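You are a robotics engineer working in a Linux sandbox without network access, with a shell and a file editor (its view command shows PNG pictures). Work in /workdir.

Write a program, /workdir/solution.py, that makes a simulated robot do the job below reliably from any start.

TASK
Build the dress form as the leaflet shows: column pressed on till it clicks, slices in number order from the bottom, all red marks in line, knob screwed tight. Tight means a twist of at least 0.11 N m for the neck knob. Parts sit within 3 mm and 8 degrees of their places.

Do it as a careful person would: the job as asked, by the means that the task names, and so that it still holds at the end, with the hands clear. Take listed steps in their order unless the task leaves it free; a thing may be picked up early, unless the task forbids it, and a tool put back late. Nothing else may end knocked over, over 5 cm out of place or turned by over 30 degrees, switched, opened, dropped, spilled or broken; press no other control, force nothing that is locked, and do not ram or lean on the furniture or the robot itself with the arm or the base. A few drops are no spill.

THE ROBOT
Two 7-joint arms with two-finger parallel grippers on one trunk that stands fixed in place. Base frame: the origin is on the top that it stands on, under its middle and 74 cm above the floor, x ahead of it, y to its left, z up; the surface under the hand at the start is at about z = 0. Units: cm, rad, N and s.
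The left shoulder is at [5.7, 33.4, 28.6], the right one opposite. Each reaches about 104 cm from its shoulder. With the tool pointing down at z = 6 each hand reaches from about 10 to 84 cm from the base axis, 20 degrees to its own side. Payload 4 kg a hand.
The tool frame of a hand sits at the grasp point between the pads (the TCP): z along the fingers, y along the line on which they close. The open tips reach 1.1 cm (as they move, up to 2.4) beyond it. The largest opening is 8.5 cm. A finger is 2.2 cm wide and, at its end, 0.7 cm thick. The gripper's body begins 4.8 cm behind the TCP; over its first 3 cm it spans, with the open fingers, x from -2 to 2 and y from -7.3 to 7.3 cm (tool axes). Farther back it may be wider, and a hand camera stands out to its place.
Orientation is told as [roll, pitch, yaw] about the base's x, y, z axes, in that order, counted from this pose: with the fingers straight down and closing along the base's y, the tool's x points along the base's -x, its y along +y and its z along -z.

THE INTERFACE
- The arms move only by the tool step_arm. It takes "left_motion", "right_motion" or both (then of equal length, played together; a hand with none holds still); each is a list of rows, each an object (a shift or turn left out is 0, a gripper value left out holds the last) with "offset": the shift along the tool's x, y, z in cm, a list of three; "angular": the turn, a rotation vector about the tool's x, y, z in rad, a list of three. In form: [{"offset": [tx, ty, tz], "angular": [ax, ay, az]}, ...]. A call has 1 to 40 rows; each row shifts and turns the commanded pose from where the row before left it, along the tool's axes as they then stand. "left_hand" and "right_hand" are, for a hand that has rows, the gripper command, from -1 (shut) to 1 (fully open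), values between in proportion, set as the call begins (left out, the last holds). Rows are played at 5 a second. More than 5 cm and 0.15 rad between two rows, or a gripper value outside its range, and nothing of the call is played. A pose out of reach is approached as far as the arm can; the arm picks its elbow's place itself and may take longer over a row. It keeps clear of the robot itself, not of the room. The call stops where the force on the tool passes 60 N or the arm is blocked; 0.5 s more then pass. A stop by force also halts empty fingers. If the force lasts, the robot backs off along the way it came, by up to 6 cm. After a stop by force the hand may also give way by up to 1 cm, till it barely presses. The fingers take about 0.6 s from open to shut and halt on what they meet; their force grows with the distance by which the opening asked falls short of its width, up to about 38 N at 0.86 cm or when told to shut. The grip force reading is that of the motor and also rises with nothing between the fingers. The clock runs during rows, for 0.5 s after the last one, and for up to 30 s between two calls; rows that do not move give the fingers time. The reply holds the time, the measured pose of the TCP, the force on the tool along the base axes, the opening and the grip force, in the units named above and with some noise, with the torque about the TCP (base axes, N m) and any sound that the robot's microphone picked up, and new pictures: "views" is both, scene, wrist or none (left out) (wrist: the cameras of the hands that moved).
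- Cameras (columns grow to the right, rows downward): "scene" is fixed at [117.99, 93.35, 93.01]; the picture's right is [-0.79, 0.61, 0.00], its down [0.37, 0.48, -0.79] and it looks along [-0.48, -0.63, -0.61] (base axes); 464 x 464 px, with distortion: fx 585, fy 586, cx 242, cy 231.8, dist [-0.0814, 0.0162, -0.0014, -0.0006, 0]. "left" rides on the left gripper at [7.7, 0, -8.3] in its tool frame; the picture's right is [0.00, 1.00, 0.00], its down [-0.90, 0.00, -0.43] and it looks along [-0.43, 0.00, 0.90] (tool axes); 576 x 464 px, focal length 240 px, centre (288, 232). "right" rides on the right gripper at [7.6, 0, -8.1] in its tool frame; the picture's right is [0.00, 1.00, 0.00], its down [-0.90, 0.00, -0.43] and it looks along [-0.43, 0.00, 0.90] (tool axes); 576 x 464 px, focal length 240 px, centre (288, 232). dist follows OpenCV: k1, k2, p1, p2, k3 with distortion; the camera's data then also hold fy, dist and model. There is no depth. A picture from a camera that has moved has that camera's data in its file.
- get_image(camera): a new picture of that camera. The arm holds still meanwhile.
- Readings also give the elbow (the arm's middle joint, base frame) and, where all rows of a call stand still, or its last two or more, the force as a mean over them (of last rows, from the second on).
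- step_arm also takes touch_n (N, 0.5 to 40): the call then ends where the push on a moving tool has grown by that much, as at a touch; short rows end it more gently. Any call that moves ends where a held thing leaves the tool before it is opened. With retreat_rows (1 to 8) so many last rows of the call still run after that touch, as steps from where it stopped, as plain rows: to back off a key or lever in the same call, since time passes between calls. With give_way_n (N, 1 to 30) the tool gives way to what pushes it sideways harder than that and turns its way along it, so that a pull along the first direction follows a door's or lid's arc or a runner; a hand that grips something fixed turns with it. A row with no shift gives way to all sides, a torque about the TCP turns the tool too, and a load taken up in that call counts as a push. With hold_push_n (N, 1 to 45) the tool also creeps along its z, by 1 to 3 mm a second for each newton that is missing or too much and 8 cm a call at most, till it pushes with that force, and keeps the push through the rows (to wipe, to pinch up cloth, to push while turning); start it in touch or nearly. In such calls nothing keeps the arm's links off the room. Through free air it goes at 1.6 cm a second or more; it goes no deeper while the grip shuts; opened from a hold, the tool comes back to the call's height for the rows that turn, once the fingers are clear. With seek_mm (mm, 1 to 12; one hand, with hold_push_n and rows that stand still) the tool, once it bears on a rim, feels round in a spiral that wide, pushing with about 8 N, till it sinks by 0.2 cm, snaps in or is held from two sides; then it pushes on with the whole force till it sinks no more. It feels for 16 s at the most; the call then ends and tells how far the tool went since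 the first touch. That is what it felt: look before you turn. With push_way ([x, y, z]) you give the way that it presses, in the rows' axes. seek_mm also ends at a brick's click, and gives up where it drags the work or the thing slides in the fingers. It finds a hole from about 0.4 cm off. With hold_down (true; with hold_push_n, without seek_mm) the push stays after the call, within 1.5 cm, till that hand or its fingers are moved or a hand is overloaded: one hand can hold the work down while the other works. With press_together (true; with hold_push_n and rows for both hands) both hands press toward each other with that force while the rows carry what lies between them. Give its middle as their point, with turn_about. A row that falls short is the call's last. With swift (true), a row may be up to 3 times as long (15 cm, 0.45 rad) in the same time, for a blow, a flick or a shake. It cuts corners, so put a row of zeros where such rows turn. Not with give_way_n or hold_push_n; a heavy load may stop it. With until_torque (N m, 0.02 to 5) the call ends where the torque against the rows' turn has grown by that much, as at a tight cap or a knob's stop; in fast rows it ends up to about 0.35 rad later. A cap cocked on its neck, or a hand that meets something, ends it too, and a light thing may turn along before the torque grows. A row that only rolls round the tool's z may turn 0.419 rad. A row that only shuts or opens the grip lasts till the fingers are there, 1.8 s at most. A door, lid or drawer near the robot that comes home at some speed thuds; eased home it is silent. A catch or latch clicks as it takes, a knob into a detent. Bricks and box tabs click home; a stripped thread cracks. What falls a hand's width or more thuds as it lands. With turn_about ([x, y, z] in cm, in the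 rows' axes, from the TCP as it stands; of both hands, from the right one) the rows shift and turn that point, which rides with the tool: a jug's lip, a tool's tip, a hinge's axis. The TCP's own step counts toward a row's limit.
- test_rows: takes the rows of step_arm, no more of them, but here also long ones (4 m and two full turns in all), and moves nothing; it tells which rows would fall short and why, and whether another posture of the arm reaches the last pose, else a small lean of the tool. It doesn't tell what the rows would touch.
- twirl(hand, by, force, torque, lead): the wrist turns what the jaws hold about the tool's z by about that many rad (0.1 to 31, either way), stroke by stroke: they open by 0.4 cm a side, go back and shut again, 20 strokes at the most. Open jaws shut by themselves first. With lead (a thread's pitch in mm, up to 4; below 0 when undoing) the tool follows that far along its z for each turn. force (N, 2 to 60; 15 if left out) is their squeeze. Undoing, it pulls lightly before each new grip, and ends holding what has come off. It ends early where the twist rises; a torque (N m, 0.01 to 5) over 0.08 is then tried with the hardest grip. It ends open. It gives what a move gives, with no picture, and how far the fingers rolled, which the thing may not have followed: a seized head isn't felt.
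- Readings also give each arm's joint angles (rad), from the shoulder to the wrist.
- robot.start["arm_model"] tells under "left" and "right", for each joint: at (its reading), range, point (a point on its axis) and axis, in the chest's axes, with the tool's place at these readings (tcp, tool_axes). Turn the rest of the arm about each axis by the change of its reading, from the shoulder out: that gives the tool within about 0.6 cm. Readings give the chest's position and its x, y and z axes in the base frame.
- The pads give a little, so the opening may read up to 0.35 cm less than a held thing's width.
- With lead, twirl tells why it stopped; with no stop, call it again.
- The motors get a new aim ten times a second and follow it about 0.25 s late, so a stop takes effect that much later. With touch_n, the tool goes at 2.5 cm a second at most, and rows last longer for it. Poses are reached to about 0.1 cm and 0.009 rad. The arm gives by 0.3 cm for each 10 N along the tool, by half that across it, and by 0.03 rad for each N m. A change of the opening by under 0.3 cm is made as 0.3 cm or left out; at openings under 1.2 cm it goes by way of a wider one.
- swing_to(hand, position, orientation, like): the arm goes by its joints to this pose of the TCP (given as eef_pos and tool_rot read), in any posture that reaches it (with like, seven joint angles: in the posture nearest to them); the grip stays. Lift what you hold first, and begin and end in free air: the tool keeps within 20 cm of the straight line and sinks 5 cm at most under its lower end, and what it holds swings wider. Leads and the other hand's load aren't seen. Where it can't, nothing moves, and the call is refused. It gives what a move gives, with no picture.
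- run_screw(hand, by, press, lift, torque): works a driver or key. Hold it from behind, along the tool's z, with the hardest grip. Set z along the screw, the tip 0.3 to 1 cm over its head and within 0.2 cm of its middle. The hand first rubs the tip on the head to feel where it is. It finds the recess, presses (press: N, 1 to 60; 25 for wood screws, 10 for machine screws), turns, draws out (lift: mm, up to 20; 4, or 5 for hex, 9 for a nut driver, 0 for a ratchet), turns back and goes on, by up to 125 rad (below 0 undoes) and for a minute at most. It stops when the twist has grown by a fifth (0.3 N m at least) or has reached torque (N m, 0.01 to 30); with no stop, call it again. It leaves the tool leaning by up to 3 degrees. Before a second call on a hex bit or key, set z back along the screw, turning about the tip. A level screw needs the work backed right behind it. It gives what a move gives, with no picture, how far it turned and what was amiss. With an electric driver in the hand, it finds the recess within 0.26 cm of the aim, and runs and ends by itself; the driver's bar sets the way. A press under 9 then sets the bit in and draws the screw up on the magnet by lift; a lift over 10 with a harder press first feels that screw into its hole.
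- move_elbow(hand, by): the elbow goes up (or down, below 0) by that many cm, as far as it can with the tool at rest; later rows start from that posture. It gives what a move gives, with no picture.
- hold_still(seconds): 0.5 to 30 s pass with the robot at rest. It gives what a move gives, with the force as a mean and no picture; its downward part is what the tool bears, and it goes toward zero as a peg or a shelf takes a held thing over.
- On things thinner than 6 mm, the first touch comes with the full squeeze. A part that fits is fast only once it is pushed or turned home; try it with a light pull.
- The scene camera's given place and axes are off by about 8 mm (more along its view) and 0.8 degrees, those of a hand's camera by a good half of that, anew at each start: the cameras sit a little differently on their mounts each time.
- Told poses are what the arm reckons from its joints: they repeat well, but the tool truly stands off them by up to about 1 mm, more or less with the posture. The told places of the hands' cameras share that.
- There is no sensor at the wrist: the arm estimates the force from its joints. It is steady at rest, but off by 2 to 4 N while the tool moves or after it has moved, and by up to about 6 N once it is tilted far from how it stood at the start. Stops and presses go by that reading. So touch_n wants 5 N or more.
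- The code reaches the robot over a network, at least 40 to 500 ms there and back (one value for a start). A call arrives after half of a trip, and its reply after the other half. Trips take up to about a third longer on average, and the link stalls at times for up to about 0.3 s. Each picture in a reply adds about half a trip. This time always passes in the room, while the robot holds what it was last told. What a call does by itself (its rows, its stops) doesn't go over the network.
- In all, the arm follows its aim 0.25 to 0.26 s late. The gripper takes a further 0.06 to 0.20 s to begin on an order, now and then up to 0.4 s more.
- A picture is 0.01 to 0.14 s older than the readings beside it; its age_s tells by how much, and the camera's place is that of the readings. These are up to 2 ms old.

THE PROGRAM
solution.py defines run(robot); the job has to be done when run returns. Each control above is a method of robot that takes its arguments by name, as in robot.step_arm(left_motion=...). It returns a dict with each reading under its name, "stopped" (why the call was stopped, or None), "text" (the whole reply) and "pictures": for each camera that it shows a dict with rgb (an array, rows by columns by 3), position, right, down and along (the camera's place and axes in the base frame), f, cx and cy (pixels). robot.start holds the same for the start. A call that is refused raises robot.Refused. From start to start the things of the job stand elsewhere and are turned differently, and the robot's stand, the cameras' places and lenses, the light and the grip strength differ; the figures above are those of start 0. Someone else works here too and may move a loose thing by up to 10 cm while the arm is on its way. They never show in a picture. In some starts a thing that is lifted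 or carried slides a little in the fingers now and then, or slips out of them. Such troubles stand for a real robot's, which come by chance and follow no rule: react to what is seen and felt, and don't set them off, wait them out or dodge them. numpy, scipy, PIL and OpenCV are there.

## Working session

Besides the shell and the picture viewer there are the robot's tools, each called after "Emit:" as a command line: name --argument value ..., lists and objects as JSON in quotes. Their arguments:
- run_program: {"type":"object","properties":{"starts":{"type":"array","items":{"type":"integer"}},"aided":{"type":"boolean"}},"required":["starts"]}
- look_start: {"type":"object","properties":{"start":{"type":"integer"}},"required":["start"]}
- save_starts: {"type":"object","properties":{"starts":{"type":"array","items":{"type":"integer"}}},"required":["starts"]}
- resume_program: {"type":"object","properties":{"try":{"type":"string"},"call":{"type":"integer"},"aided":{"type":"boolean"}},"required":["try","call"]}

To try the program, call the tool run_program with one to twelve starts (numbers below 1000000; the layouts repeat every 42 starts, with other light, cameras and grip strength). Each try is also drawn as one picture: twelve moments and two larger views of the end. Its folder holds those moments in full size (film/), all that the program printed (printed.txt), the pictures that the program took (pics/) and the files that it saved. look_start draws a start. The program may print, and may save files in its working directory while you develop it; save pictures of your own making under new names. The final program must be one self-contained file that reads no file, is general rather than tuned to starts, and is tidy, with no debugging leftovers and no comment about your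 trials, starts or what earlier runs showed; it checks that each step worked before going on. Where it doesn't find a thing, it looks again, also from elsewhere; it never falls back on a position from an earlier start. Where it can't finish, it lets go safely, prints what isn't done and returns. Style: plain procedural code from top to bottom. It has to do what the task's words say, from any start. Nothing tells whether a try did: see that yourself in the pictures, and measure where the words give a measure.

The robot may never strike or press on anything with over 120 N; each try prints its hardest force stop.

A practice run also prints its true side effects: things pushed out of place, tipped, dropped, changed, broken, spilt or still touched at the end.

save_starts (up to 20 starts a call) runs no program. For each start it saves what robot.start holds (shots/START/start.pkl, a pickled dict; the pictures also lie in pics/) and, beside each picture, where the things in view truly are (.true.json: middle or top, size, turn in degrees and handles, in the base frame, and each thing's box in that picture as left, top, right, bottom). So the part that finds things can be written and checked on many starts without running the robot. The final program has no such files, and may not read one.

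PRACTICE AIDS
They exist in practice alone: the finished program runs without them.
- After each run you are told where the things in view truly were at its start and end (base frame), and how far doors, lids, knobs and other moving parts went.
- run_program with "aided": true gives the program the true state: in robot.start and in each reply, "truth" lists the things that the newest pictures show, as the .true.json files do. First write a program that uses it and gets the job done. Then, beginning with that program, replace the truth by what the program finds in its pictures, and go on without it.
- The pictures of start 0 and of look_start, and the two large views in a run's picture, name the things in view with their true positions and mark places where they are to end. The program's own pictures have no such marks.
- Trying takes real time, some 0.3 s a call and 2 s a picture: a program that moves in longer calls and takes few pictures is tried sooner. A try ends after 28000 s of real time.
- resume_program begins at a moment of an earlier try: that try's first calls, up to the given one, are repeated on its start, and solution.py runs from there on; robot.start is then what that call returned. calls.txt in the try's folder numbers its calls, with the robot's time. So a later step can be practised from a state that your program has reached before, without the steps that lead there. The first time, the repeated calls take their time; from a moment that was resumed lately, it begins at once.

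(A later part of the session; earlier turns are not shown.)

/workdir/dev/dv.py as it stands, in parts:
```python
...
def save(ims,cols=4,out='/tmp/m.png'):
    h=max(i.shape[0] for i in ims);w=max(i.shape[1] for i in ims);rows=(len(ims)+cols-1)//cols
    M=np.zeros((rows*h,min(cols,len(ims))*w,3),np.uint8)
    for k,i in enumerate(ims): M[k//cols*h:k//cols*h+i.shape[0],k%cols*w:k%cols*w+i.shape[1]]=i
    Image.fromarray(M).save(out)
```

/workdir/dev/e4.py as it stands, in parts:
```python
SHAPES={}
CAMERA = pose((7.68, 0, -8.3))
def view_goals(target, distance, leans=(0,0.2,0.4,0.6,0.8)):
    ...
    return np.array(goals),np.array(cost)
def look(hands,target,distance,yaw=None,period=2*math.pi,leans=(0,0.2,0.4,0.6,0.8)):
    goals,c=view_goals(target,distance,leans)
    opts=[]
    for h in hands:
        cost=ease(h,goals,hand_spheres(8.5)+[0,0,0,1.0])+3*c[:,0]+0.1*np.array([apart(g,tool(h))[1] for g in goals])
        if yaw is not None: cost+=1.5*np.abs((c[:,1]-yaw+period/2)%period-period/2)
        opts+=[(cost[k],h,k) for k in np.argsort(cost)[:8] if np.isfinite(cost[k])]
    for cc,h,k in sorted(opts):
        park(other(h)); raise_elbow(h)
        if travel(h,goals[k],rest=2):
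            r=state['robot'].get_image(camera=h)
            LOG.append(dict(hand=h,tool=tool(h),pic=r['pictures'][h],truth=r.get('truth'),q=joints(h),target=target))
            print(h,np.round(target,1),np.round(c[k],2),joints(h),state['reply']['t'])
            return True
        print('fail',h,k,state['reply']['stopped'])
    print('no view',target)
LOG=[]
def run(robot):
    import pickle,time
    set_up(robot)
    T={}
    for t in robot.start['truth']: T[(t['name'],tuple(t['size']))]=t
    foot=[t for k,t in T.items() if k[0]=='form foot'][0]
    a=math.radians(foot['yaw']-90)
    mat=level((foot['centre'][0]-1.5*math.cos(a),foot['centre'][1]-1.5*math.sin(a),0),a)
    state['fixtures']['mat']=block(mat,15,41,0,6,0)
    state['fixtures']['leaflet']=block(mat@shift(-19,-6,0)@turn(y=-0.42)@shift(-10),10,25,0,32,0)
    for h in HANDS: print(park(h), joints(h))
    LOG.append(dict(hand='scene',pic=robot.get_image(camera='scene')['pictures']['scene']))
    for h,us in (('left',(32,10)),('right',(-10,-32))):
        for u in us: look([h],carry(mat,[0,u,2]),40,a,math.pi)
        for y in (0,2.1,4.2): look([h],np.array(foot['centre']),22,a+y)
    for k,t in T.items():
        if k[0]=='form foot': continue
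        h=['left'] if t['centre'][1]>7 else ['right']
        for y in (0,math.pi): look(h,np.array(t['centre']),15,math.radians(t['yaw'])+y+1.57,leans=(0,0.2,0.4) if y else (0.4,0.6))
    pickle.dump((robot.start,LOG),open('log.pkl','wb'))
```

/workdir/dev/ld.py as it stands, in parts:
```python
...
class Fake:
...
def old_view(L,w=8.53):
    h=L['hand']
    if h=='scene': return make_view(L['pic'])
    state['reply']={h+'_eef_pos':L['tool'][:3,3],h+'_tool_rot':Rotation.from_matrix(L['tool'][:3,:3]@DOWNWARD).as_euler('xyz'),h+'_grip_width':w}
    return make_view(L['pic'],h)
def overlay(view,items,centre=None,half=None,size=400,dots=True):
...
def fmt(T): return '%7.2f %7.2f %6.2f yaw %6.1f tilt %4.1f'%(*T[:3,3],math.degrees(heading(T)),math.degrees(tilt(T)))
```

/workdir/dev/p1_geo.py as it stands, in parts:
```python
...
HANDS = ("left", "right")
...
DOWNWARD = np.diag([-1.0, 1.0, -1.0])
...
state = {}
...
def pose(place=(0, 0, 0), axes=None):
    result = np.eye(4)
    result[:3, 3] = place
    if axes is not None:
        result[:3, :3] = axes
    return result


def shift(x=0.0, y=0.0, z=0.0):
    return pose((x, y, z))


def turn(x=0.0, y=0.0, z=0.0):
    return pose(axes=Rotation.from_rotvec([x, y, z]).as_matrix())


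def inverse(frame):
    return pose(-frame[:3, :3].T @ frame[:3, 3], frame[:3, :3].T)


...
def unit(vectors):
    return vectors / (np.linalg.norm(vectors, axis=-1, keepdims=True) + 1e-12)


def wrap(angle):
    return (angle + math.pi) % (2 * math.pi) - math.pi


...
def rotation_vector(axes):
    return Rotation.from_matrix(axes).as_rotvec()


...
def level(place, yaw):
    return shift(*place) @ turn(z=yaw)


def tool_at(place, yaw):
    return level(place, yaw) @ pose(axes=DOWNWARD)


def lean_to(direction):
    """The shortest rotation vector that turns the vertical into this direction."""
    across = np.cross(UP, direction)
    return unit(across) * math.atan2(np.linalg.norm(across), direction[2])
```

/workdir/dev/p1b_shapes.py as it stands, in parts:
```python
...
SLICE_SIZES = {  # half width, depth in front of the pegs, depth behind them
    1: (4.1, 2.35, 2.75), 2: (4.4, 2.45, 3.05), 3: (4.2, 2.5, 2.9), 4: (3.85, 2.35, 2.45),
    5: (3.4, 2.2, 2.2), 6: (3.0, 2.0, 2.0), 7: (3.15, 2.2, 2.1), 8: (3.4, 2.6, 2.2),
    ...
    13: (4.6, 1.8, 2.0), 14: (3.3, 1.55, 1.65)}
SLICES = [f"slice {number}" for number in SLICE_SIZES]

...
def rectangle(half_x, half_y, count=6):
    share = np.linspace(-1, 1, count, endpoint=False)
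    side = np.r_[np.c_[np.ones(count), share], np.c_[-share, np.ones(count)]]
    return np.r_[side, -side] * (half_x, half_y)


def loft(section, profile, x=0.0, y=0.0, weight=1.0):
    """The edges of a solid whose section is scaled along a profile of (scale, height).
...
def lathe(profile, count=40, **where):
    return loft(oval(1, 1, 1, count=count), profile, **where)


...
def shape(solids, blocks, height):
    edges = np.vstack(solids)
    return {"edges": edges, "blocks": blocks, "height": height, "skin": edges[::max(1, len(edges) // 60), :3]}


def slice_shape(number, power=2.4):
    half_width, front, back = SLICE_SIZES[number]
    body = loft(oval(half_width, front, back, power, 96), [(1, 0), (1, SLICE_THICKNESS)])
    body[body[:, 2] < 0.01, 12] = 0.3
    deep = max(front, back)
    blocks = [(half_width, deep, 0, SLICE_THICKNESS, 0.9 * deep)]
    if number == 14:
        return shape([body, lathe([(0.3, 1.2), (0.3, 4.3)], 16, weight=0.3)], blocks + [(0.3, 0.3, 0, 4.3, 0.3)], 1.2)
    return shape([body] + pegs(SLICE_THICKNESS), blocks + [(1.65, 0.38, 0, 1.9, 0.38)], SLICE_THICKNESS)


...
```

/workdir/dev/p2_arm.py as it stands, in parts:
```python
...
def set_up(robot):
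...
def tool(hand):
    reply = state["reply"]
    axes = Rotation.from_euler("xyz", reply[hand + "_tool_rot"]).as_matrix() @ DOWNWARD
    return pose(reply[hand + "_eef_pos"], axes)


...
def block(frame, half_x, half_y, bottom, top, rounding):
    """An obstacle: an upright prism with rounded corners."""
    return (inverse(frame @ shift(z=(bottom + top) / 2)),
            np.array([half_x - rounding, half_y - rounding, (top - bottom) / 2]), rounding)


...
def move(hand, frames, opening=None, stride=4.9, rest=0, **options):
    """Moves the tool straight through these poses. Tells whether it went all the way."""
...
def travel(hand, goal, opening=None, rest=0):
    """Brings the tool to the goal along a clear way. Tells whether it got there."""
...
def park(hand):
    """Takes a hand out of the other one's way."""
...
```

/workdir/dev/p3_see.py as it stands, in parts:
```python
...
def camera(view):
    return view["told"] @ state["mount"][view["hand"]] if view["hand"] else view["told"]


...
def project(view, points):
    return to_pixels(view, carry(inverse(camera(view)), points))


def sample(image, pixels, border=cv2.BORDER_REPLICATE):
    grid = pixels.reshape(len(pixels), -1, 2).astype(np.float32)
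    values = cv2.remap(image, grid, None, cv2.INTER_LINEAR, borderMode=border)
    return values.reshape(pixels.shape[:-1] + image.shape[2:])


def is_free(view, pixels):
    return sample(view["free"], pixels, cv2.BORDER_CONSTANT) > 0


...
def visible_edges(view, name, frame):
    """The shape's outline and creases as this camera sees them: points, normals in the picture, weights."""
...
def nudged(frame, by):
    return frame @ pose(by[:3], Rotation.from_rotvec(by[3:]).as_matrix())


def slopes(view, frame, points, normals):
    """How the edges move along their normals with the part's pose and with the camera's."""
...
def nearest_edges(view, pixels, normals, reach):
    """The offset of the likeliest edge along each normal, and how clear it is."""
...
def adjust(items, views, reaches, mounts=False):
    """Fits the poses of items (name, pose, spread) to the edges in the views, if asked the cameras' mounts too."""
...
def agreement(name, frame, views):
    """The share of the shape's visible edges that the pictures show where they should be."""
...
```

```bash
cd /workdir/dev; python3 - <<'EOF'
import re
s=open('p1b_shapes.py').read()
a=s.index("    1: (4.1,");b=s.index("SLICES = ")
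s=s[:a]+'''    1: (4.08, 2.39, 2.69), 2: (4.38, 2.53, 3.00), 3: (4.18, 2.58, 2.73), 4: (3.84, 2.44, 2.39),
    5: (3.39, 2.23, 2.09), 6: (2.98, 2.04, 1.88), 7: (3.14, 2.25, 2.04), 8: (3.38, 2.59, 2.18),
    9: (3.63, 3.08, 2.34), 10: (3.78, 3.28, 2.45), 11: (3.93, 2.79, 2.48), 12: (4.28, 2.25, 2.29),
    13: (4.58, 1.79, 2.00), 14: (3.28, 1.54, 1.69)}
'''+s[b:]
s=s.replace("power=2.4)","power=2.35)")
open('p1b_shapes.py','w').write(s)
s=open('e4.py').read().replace("SHAPES={}\n","")
s=s[:s.index("def run(robot)")]
s=s.replace("def look(hands,target,distance,yaw=None,period=2*math.pi,leans=(0,0.2,0.4,0.6,0.8)):","def look(hands,target,distance,yaw=None,period=2*math.pi,leans=(0,0.2,0.4,0.6,0.8),az=None):")
s=s.replace("        opts+=","        if az is not None: cost+=4*np.abs(wrap(np.arctan2(-goals[:,1,2],-goals[:,0,2])-az))\n        opts+=").replace("            print(h,np.round(target,1)","            if 0: print(h,np.round(target,1)")
open('e4lib.py','w').write(s)
open('e5.py','w').write('''
def run(robot):
    import pickle,time
    set_up(robot)
    T=[t for t in robot.start['truth'] if t['name']=='form slice']
    mat=level((49,6,0),0)
    state['fixtures']['mat']=block(mat,15,41,0,5,0)
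    state['fixtures']['leaflet']=block(mat@shift(-19,-6,0)@turn(y=-0.42)@shift(-10),10,25,0,32,0)
    for h in HANDS: park(h)
    for y in (1,3.1,5.2): look(['right'],np.array([51.5,7,2.7]),22,y)
    for az in (0,-1.57): look(['right'],np.array([51.5,7,2.7]),17,az+3.14,leans=(1.15,),az=az)
    look(['right'],np.array([36.6,6.9,2]),14,3.14,leans=(0,))
    look(['right'],np.array([36.6,6.9,2]),17,3.14,leans=(1.2,),az=0)
    look(['right'],np.array([39.9,-16.4,3]),15,3.14,leans=(0,))
    for az in (0,-0.8,-1.57,1.2): look(['right'],np.array([39.9,-16.4,3]),16,az+3.14,leans=(0.9,),az=az)
    look(['right'],np.array([61.6,-31.4,2.2]),14,3.14,leans=(0,))
    look(['right'],np.array([61.6,-31.4,2.2]),16,1.57,leans=(1.1,),az=-1.57)
    look(['right'],np.array(T[13]['centre']),16,1.57,leans=(1.1,),az=-1.57)
    for y in (1,3.1,5.2): look(['left'],np.array([51.5,7,2.7]),22,y)
    look(['left'],np.array([55.2,49.4,1.5]),15,3.14,leans=(0,))
    for az in (0,0.8,1.57,-1.57,3.14): look(['left'],np.array([55.2,49.4,1.5]),16,az+3.14,leans=(0.9,),az=az)
    pickle.dump((robot.start,LOG),open('log.pkl','wb'))
    t=T[0]; h='left'
    g=tool_at((*t['centre'][:2],1.2+0.3+2.1),math.radians(t['yaw']))
    del state['fixtures']['mat']
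    travel(h,g@shift(z=-8),opening=7); move(h,[g],stride=2); move(h,[],opening=0,rest=5); print(state['reply']['text']); move(h,[g@shift(z=-8)],rest=2)
    r=robot.get_image(camera=h); LOG.append(dict(hand=h,tool=tool(h),pic=r['pictures'][h]))
    print(travel(h,shift(48,14,24)@turn(x=-1.3)@tool_at((0,0,0),1.57)))
    now=tool(h); print(now)
    g=pose(now[:3,3]+now[:3,2]*16+[0,0,0])@turn(x=1.35)@tool_at((0,0,0),1.57)@turn(y=0.14)@inverse(CAMERA)
    try:
        state['reply']=robot.swing_to(hand='right',position=g[:3,3].tolist(),orientation=Rotation.from_matrix(g[:3,:3]@DOWNWARD).as_euler('xyz').tolist())
        r=robot.get_image(camera='right'); LOG.append(dict(hand='right',tool=tool('right'),pic=r['pictures']['right']))
    except robot.Refused as e: print(e)
    pickle.dump((robot.start,LOG),open('log.pkl','wb'))
''')
EOF
cat p1_geo.py p1b_shapes.py p2_arm.py e4lib.py e5.py > ../solution.py
```

```text
(no output)
```

Emit:
run_program --starts '[7]' --aided true

```text
start 7: the program ran to its end; ended at 139 s after 66 calls; force stops 0; side effects: df slice is still touched; picture: runs/007_start7/film.png
truly, at the start (base frame, cm): form foot middle [51.5, 7.0, 2.7], turned 90.0 degrees; form slice middle [50.7, 19.0, 2.2], turned 174.0 degrees; form slice middle [39.3, -6.8, 2.2], turned -176.0 degrees; form slice middle [64.7, -16.1, 2.0], turned -115.0 degrees; form slice middle [33.3, 37.7, 1.9], turned 90.0 degrees; form slice middle [64.6, -0.3, 1.9], turned -109.0 degrees; form slice middle [41.1, 40.6, 2.2], turned 142.0 degrees; form slice middle [41.0, 31.8, 2.2], turned 14.0 degrees; form slice middle [49.8, -33.5, 2.2], turned -167.0 degrees; form slice middle [59.2, 19.2, 2.2], turned 90.0 degrees; form slice middle [39.6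, -26.6, 2.2], turned -76.0 degrees; form slice middle [51.2, -8.6, 2.2], turned 138.0 degrees; form slice middle [60.3, 34.0, 2.2], turned 171.0 degrees; form slice middle [38.8, 14.1, 2.2], turned -146.0 degrees; form slice middle [48.3, -17.8, 3.4], turned -152.0 degrees; form neck middle [61.6, -31.4, 2.2], turned -75.0 degrees
truly, at the end (base frame, cm): form foot middle [51.5, 7.0, 2.7], turned 90.0 degrees; form slice middle [48.0, 12.7, 23.6], turned 88.0 degrees; form slice middle [39.3, -6.8, 2.2], turned -176.0 degrees; form slice middle [64.7, -16.1, 2.0], turned -115.0 degrees; form slice middle [33.3, 37.7, 1.9], turned 90.0 degrees; form slice middle [64.6, -0.3, 1.9], turned -109.0 degrees; form slice middle [41.1, 40.6, 2.2], turned 142.0 degrees; form slice middle [41.0, 31.8, 2.2], turned 14.0 degrees; form slice middle [49.8, -33.5, 2.2], turned -167.0 degrees; form slice middle [59.2, 19.2, 2.2], turned 90.0 degrees; form slice middle [39.6, -26.6, 2.2], turned -76.0 degrees; form slice middle [51.2, -8.6, 2.2], turned 138.0 degrees; form slice middle [60.3, 34.0, 2.2], turned 171.0 degrees; form slice middle [38.8, 14.1, 2.2], turned -146.0 degrees; form slice middle [48.3, -17.8, 3.4], turned -152.0 degrees; form neck middle [61.6, -31.4, 2.2], turned -75.0 degrees
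no view [36.6  6.9  2. ]
t: 128.3
left_eef_pos: [50.73, 19.07, 3.64]
left_tool_rot: [-0.002, 0.002, 3.042]
left_ft_force: [0.6, 0.5, 1.6]
left_mean force: [0.6, 0.41, 1.63]
left_torque: [-0.06, -0.06, -0.05]
left_grip_width: 5.09
left_grip_force: 23.7
left_joint angles: [0.178, 0.745, -0.187, 1.768, 0.215, 0.646, -0.387]
left_elbow: [34.09, 28.48, 59.6]
right_eef_pos: [41.95, -46.04, 36.08]
right_tool_rot: [0.004, -0.007, 1.482]
right_ft_force: [1.6, 1.3, -0.8]
right_mean force: [1.66, 1.27, -0.8]
right_torque: [-0.23, 0.1, -0.08]
right_grip_width: 8.51
right_grip_force: 0.1
right_joint angles: [-0.077, 0.168, 0.342, 1.506, -0.061, 1.482, -1.239]
right_elbow: [13.21, -34.09, 70.0]
left joints allow a turn about the tool's z of: [4.189, -3.84]
chest position: [0.01, -0.01, 28.58]
chest axes: [[1.0, 0.0, 0.0], [0.0, 1.0, 0.0], [0.0, 0.0, 1.0]]
True
[[-1.82454316e-03 -9.99953655e-01  9.45300118e-03  4.79700000e+01]
 [-2.68456053e-01 -8.61622517e-03 -9.63253398e-01  1.41600000e+01]
 [ 9.63290205e-01 -4.29521278e-03 -2.68427890e-01  2.40000000e+01]
 [ 0.00000000e+00  0.00000000e+00  0.00000000e+00  1.00000000e+00]]
```

```bash
cd /workdir/dev; cat > t7.py <<'EOF'
exec(open('ld.py').read())
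start,LOG=pickle.load(open('../runs/007_start7/log.pkl','rb'))
set_up(Fake(start))
V=[old_view(L) for L in LOG]
ims=[]
for k,(L,v) in enumerate(zip(LOG,V)):
    if k in (0,1,2,15,16,17): continue
    if 'target' in L: im=overlay(v,[],project(v,L['target']),85 if k<5 else 55,size=370)
    else: im=overlay(v,[],np.array([288,230]),160,size=370)
    cv2.putText(im,str(k),(4,16),0,.6,(255,255,0),1); ims.append(im)
save(ims,5)
EOF
python3 t7.py
```

```text
(no output)
```

View /tmp/m.png

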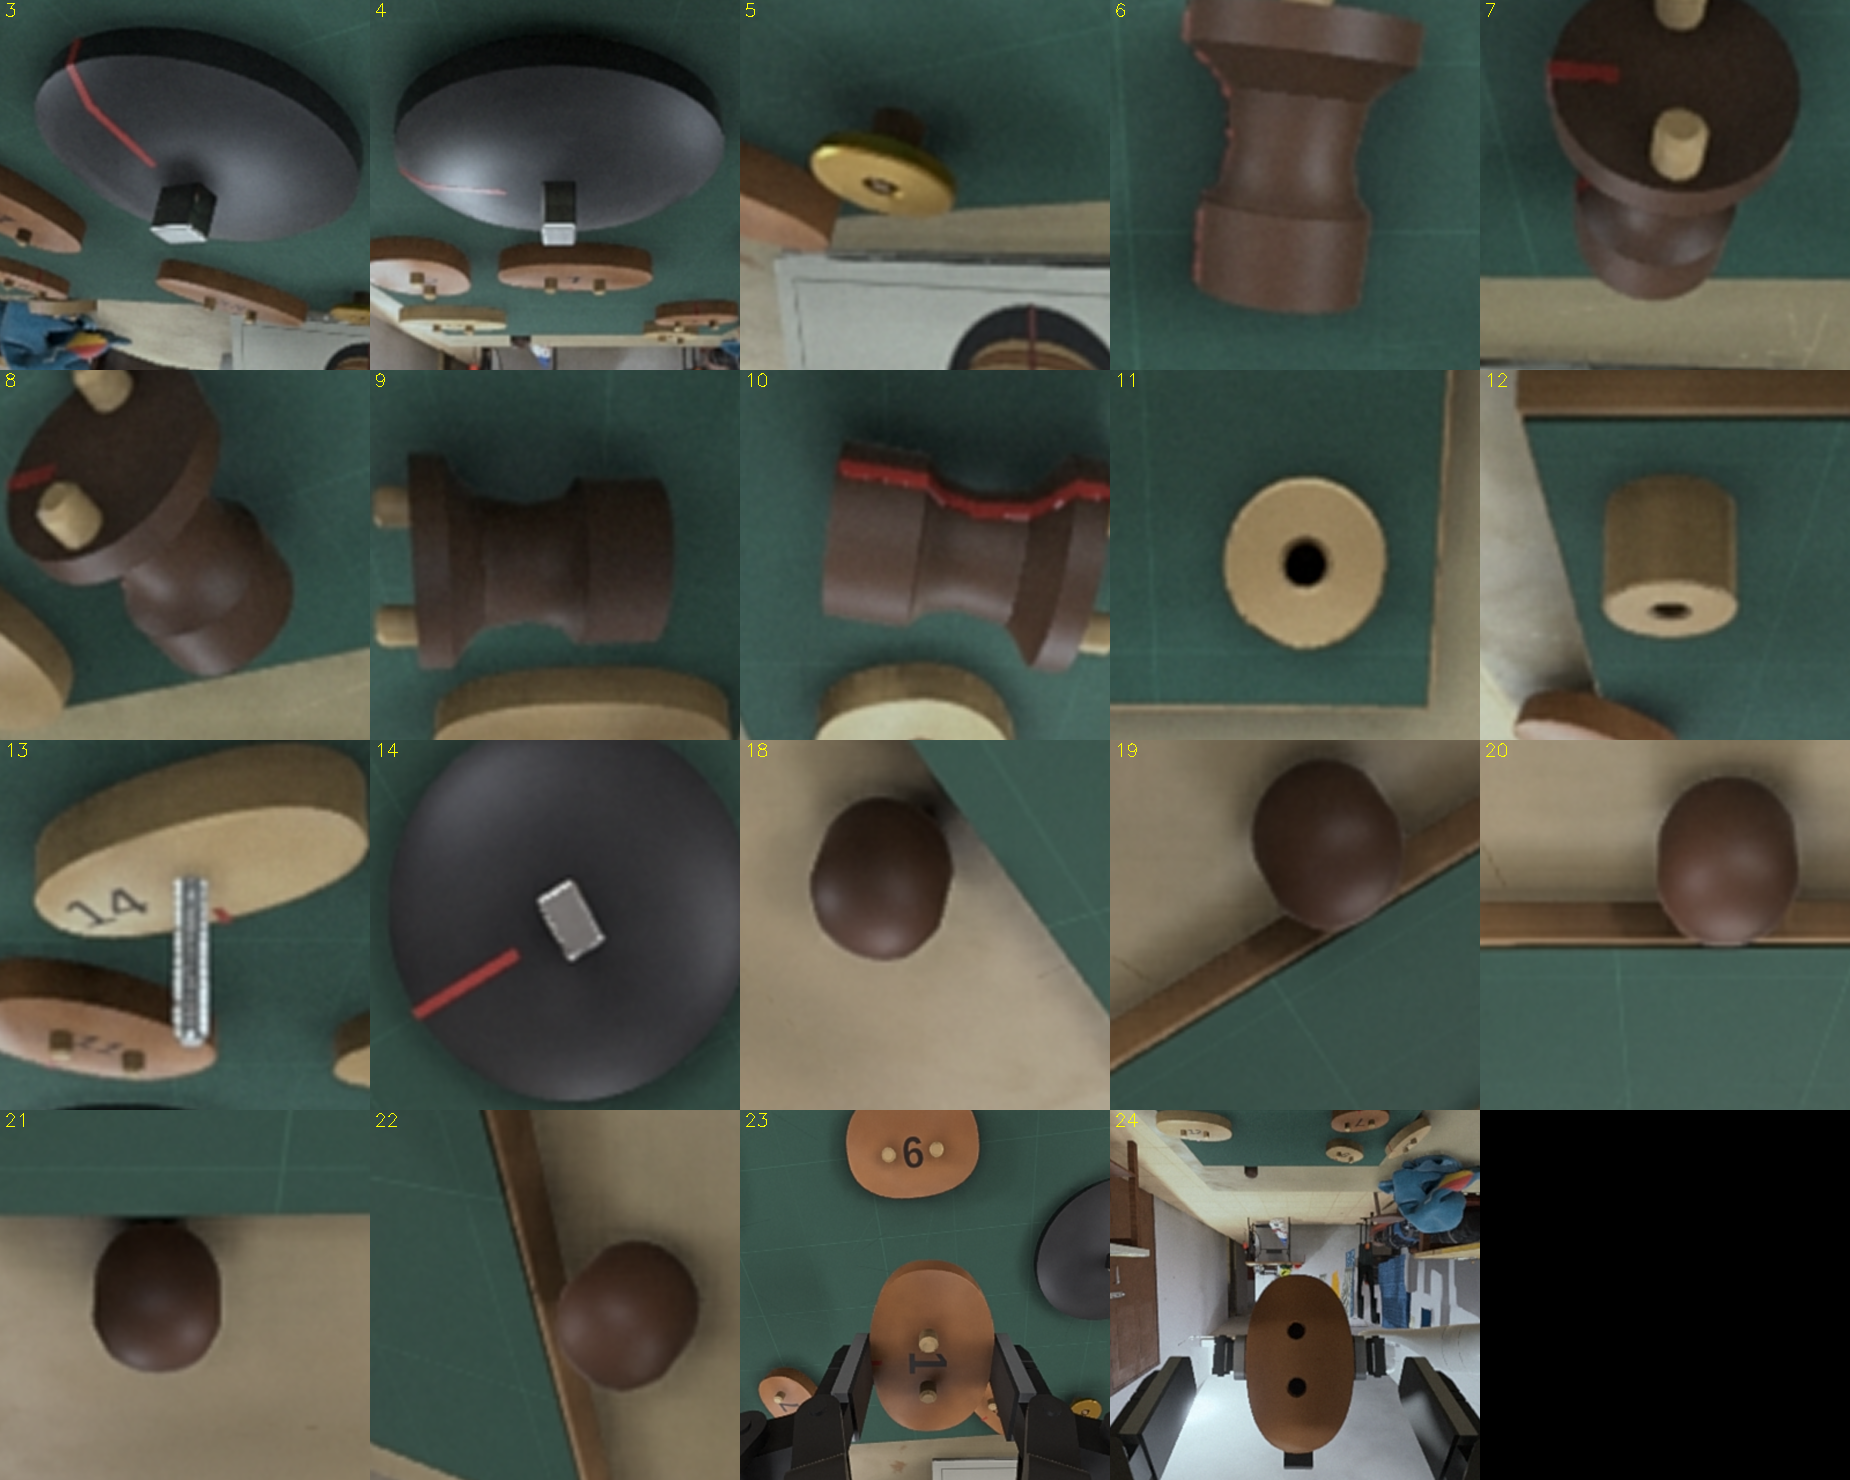

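```bash
cd /workdir/dev; cat >> ld.py <<'EOF'
def truth_items(start):
    T={}
    for t in start['truth']:
        if t['name']=='form slice':
            k=min(SLICE_SIZES,key=lambda k:abs(2*SLICE_SIZES[k][0]-t['size'][0])+abs(SLICE_SIZES[k][1]+SLICE_SIZES[k][2]-t['size'][1]))
            a,f,b=SLICE_SIZES[k]
            T[SLICES[k-1]]=(level((*t['centre'][:2],t['foot_top_z'][0]),math.radians(t['yaw']))@shift(y=(f-b)/2),t['tilt'],t)
        else: T[t['name'][5:]]=(level((*t['centre'][:2],t['foot_top_z'][0]),math.radians(t['yaw'])),t['tilt'],t)
    return T
def side_view(view,frame,ur,vr,res=0.016):
    ax=frame[:3,2]; u=unit(np.cross(ax,camera(view)[:3,3]-frame[:3,3]))
    a,b=np.meshgrid(np.arange(ur[0],ur[1],res),np.arange(vr[1],vr[0],-res))
    im=sample(view['picture']['rgb'],project(view,frame[:3,3]+a[...,None]*u+b[...,None]*ax))
    im=np.ascontiguousarray(np.clip((im/255.)**0.75*300,0,255).astype(np.uint8))
    for i in np.arange(np.ceil(ur[0]*2),ur[1]*2):
        for j in np.arange(np.ceil(vr[0]*2),vr[1]*2):
            cv2.circle(im,(int((i/2-ur[0])/res+.5),int((vr[1]-j/2)/res+.5)),2 if (i%2==0 and j%2==0) else 1,(255,0,0) if i==0 or j==0 else (0,200,255),-1)
    return im
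def ray_hit(view,px,z):
    c=camera(view);p=view['picture']; d=c[:3,:3]@[(px[0]+.5-p['cx'])/p['f'],(px[1]+.5-p['cy'])/p['f'],1]
    return c[:3,3]+d*(z-c[2,3])/d[2]
EOF
cat > t8.py <<'EOF'
exec(open('ld.py').read())
start,LOG=pickle.load(open('../runs/007_start7/log.pkl','rb'))
set_up(Fake(start))
V=[old_view(L) for L in LOG[:23]]
T=truth_items(start)
items=[(n,T[n][0],np.array([.1,.1,.02,.002,.002,.02])) for n in SLICES if T[n][1]==0]
fr=adjust(items,V,(0.8,0.6,0.4,0.3,0.2,0.1,0.05,0.05),mounts=True)
for h in HANDS: print(state['mount'][h][:3,3],rotation_vector(state['mount'][h][:3,:3]))
pickle.dump(state['mount'],open('/tmp/cal7.pkl','wb'))
def P(k,x,y,z,half=55): 
    c=project(V[k],LOG[k]['target']); return ray_hit(V[k],c+(np.array([x,y])-185)*half/185,z)
b=P(6,168,300,2.65); t=P(6,195,10,3.05); print(b,t)
ax=unit(t-b); col=pose(b,Rotation.from_rotvec(lean_to(ax)).as_matrix())
knob=(P(18,143,140,1.6)+P(20,248,122,1.6)+P(21,158,188,1.6)+P(22,258,205,1.6))/4; print(knob)
collar=P(5,143,180,2.6); print(collar)
ims=[side_view(V[6],col,(-2.5,2.5),(-.5,6)),side_view(V[9],col,(-2.5,2.5),(-.5,6)),side_view(V[20],shift(*knob[:2],0),(-2.5,2.5),(-.5,6)),side_view(V[12],T['neck'][0],(-2.5,2.5),(-.5,6)),side_view(V[13],T['slice 14'][0],(-2.5,2.5),(-.5,6)),side_view(V[5],shift(36.6,6.9,1.2),(-2.5,2.5),(-.5,6))]
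a=np.hstack(ims); b=np.hstack([side_view(V[k],T['foot'][0],(-5.5,5.5),(-1.5,4)) for k in (3,4)])
save([a,b],1)
pickle.dump((col,knob,collar),open('/tmp/p7.pkl','wb'))
EOF
python3 t8.py
```

```text
[-0.201  0.128  0.324] [ 0.001 -0.006  0.002]
[-0.093 -0.295  0.449] [-0.003 -0.003 -0.002]
[ 37.875 -16.09    2.65 ] [ 42.6   -16.556   3.05 ]
[55.895 50.223  1.6  ]
[37.998  6.555  2.6  ]
```

View /tmp/m.png

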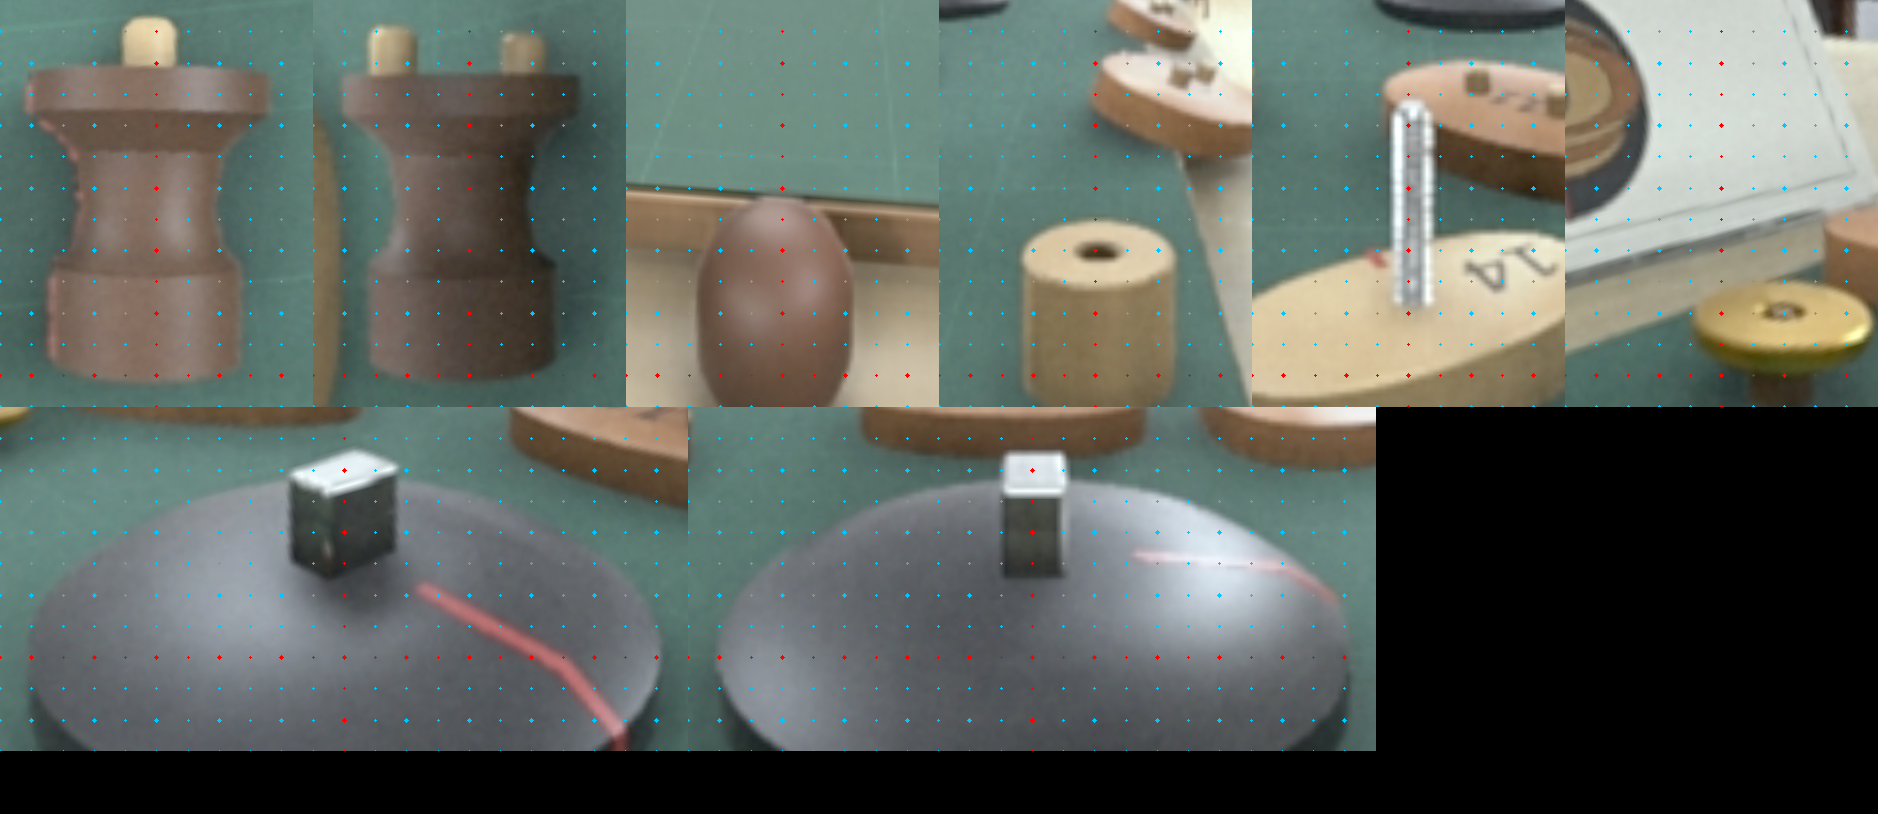

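```bash
cd /workdir/dev; cat >> shapefit.py <<'EOF'
def parfit(name,make,par,frame,spread,V,psp=0.1,reaches=(3,3,2,2,2,1.5,1.5,1.5)):
    par=np.array(par,float);n=len(par);tot=np.zeros(6+n+3*len(V)); sp=np.r_[spread,np.full(n,psp),np.full(3*len(V),.03)]
    for reach in reaches:
        SHAPES[name]=make(par); E=SHAPES[name]['edges'][:,:3]
        dE=[]
        for k in range(n):
            for eps in (1e-4,-1e-4):
                e=make(par+eps*np.eye(n)[k])['edges'][:,:3]
                if len(e)==len(E): break
            dE.append((e-E)/eps)
        idx={tuple(p):i for i,p in enumerate(E)}
        H=np.diag(sp**-2.);g=-tot/sp**2
        for v,view in enumerate(V):
            view=dict(view,told=view['told']@shift(*tot[6+n+3*v:][:3]))
            pts,nr,w=visible_edges(view,name,frame)
            ii=[idx[tuple(p)] for p in pts]
            px,sl,sc=slopes(view,frame,pts,nr); off,cl=nearest_edges(view,px,nr,reach)
            A=np.c_[sl,np.array([np.sum(sl[:,:3]*d[ii],1) for d in dE]).T,sc[:,:3]]
            c=np.r_[np.arange(6+n),6+n+3*v+np.arange(3)]
            W=w*cl/(1+(off/(reach*.5))**2)**2*4
            H[np.ix_(c,c)]+=(A.T*W)@A; g[c]+=(A.T*W)@off
        st=np.linalg.solve(H,g);tot+=st;frame=nudged(frame,st[:6]);par+=st[6:6+n]
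    SHAPES[name]=make(par)
    print(name,par.round(2),fmt(frame),[round(agreement(name,frame,[v]),2) for v in V])
    return frame
EOF
cat > t9.py <<'EOF'
exec(open('ld.py').read()); exec(open('shapefit.py').read())
start,LOG=pickle.load(open('../runs/007_start7/log.pkl','rb'))
set_up(Fake(start)); state['mount']=pickle.load(open('/tmp/cal7.pkl','rb'))
V=[old_view(L) for L in LOG[:23]]
T=truth_items(start)
col,knob,collar=pickle.load(open('/tmp/p7.pkl','rb'))
ims=[]
def run(name,make,par,frame,spread,vi,show,**k):
    SHAPES[name]=make(np.array(par,float))
    frame,_=fit(name,frame,[V[i] for i in vi],spread)
    f=parfit(name,make,par,frame,spread,[V[i] for i in vi],**k)
    for i in show: ims.append(overlay(V[i],[(name,f)],size=370))
    return f
def mk(sol,cores=()): 
    s=shape(sol,[],0); s['cores']=cores; return s
run('foot',lambda p:mk([lathe([(p[0],0),(p[0],p[1]),(3.6,p[2]),(1.5,p[3])],64),loft(rectangle(p[4],p[5]),[(1,p[3]),(1,p[6])])],[(4.6,4.6,0,.6,4.6),(3.4,3.4,0,1.1,3.4)]),[4.8,.6,1.25,1.6,.7,.45,3.0],T['foot'][0],[.1,.1,.02,.003,.003,.02],[0,1,2,3,4,14,15,16],[3,4,14])
run('column',lambda p:mk([lathe([(p[0],0),(p[0],p[1]),(p[2],2.1),(p[3],2.7),(p[4],p[5]),(p[6],p[7]),(p[6],p[8])])],[(1.4,1.4,0.05,1.6,1.4),(1,1,0,4,1),(1.8,1.8,4.15,4.75,1.8)]),[1.5,1.72,1.15,1.08,1.15,3.5,1.9,4.12,4.8],col,[.15,.15,.15,.04,.04,.001],[6,7,8,9,10],[6,7,9])
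run('neck',lambda p:mk([lathe([(p[0],0),(p[0],p[1])],32),lathe([(p[2],p[1]-.01),(p[2],p[1])],16)]),[1.2,2.0,.36],T['neck'][0],[.1,.1,.02,.003,.003,.001],[11,12],[11,12])
run('knob',lambda p:mk([lathe([(p[0],0),(p[1],.45),(p[2],1.0),(p[3],1.6),(p[4],2.1),(p[5],2.4),(.3,p[6])],32)]),[.95,1.15,1.25,1.2,1.0,.7,2.6],shift(*knob[:2],0),[.15,.15,.02,.003,.003,.001],[17,18,19,20,21,22],[17,18,20,22],psp=.2)
SHAPES['collar']=mk([lathe([(1.3,0),(1.3,.35)],32)])
# collar: triangulate by scanning height
best=[]
vi=[i for i in range(17) if is_free(V[i],project(V[i],np.array([[37.5,6.7,2.8]])))[0]]
for z in np.arange(2.0,3.4,.2):
    c=ray_hit(V[5],project(V[5],collar),z+.3)
    f,s=fit('collar',shift(c[0],c[1],z),[V[i] for i in vi],[.15,.15,.1,.003,.003,.001]); best.append((s,f))
f=max(best,key=lambda b:b[0])[1]
run('collar',lambda p:mk([lathe([(p[0],0),(p[0],p[1])],32)]),[1.3,.35],f,[.1,.1,.1,.003,.003,.001],vi,[5,vi[0],vi[1]])
save(ims,5)
EOF
python3 t9.py
```

```text
Traceback (most recent call last):
  File "/workdir/dev/t9.py", line 16, in <module>
    run('foot',lambda p:mk([lathe([(p[0],0),(p[0],p[1]),(3.6,p[2]),(1.5,p[3])],64),loft(rectangle(p[4],p[5]),[(1,p[3]),(1,p[6])])],[(4.6,4.6,0,.6,4.6),(3.4,3.4,0,1.1,3.4)]),[4.8,.6,1.25,1.6,.7,.45,3.0],T['foot'][0],[.1,.1,.02,.003,.003,.02],[0,1,2,3,4,14,15,16],[3,4,14])
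    ~~~^^^^^^^^^^^^^^^^^^^^^^^^^^^^^^^^^^^^^^^^^^^^^^^^^^^^^^^^^^^^^^^^^^^^^^^^^^^^^^^^^^^^^^^^^^^^^^^^^^^^^^^^^^^^^^^^^^^^^^^^^^^^^^^^^^^^^^^^^^^^^^^^^^^^^^^^^^^^^^^^^^^^^^^^^^^^^^^^^^^^^^^^^^^^^^^^^^^^^^^^^^^^^^^^^^^^^^^^^^^^^^^^^^^^^^^^^^^^^^^^^^^^^^^^^^^^^^^^^^^^^^^^
  File "/workdir/dev/t9.py", line 11, in run
    f=parfit(name,make,par,frame,spread,[V[i] for i in vi],**k)
  File "<string>", line 53, in parfit
ValueError: operands could not be broadcast together with shapes (968,3) (1096,3) 
```

View /tmp/m.png

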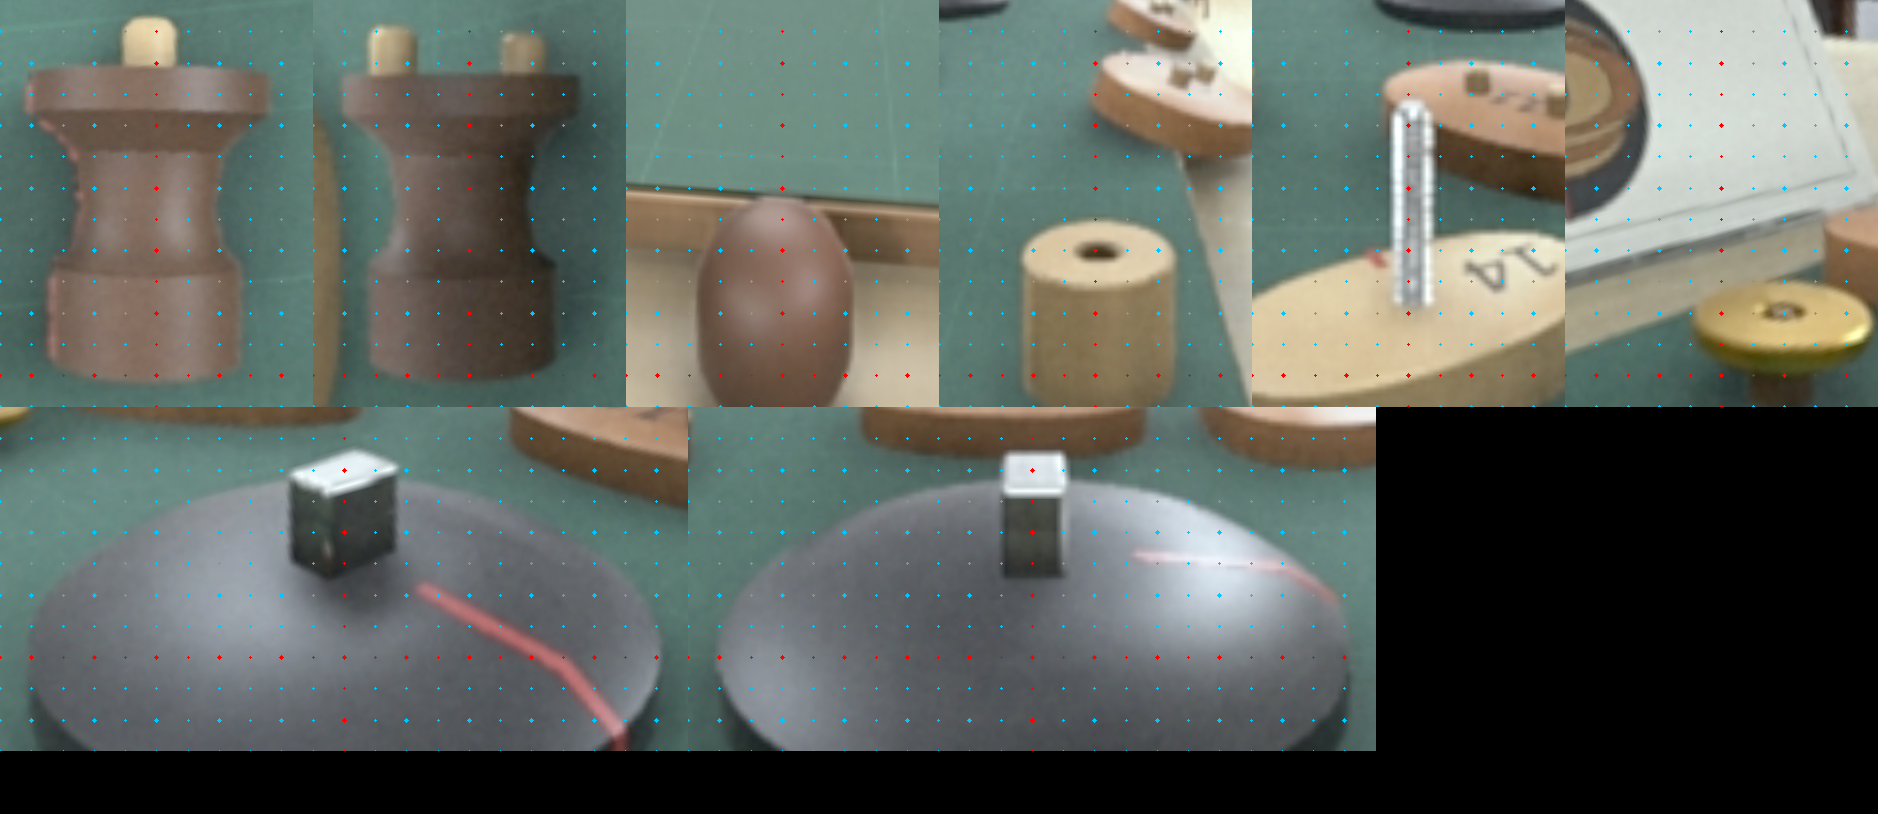

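```bash
cd /workdir/dev; sed -i 's/    par=np.array(par,float);n=len(par)/    par=np.array(par,float)+np.arange(len(par))*0.0013;n=len(par)/' shapefit.py; python3 t9.py 2>&1 | tail -8 | cut -c1-250
```

```text
foot [4.86 0.51 1.22 1.44 0.74 0.5  2.85]   51.49    7.07   1.30 yaw   90.0 tilt  0.5 [np.float64(0.79), np.float64(0.6), np.float64(0.76), np.float64(0.28), np.float64(0.4), np.float64(0.73), np.float64(0.86), np.float64(0.76)]
column [1.5  1.79 1.2  1.09 1.19 3.53 1.88 4.17 4.79]   37.87  -15.90   2.67 yaw   38.4 tilt 84.2 [np.float64(0.57), np.float64(0.74), np.float64(0.73), np.float64(0.59), np.float64(0.42)]
neck [1.2  1.95 0.32]   61.62  -31.41   1.21 yaw  -75.0 tilt  0.0 [np.float64(0.81), np.float64(0.77)]
knob [0.92 1.19 1.25 1.23 1.   0.6  2.61]   56.02   50.27   0.03 yaw    0.0 tilt  0.1 [np.float64(0.85), np.float64(0.91), np.float64(0.76), np.float64(0.84), np.float64(0.77), np.float64(0.78)]
collar [1.36 0.02]   37.82    7.03   2.42 yaw    0.0 tilt  0.2 [np.float64(0.73), np.float64(0.77), np.float64(0.82), np.float64(0.7), np.float64(0.77), np.float64(0.57), np.float64(0.88), np.float64(0.89), np.float64(0.55), np.float64(0.66), np.floa
```

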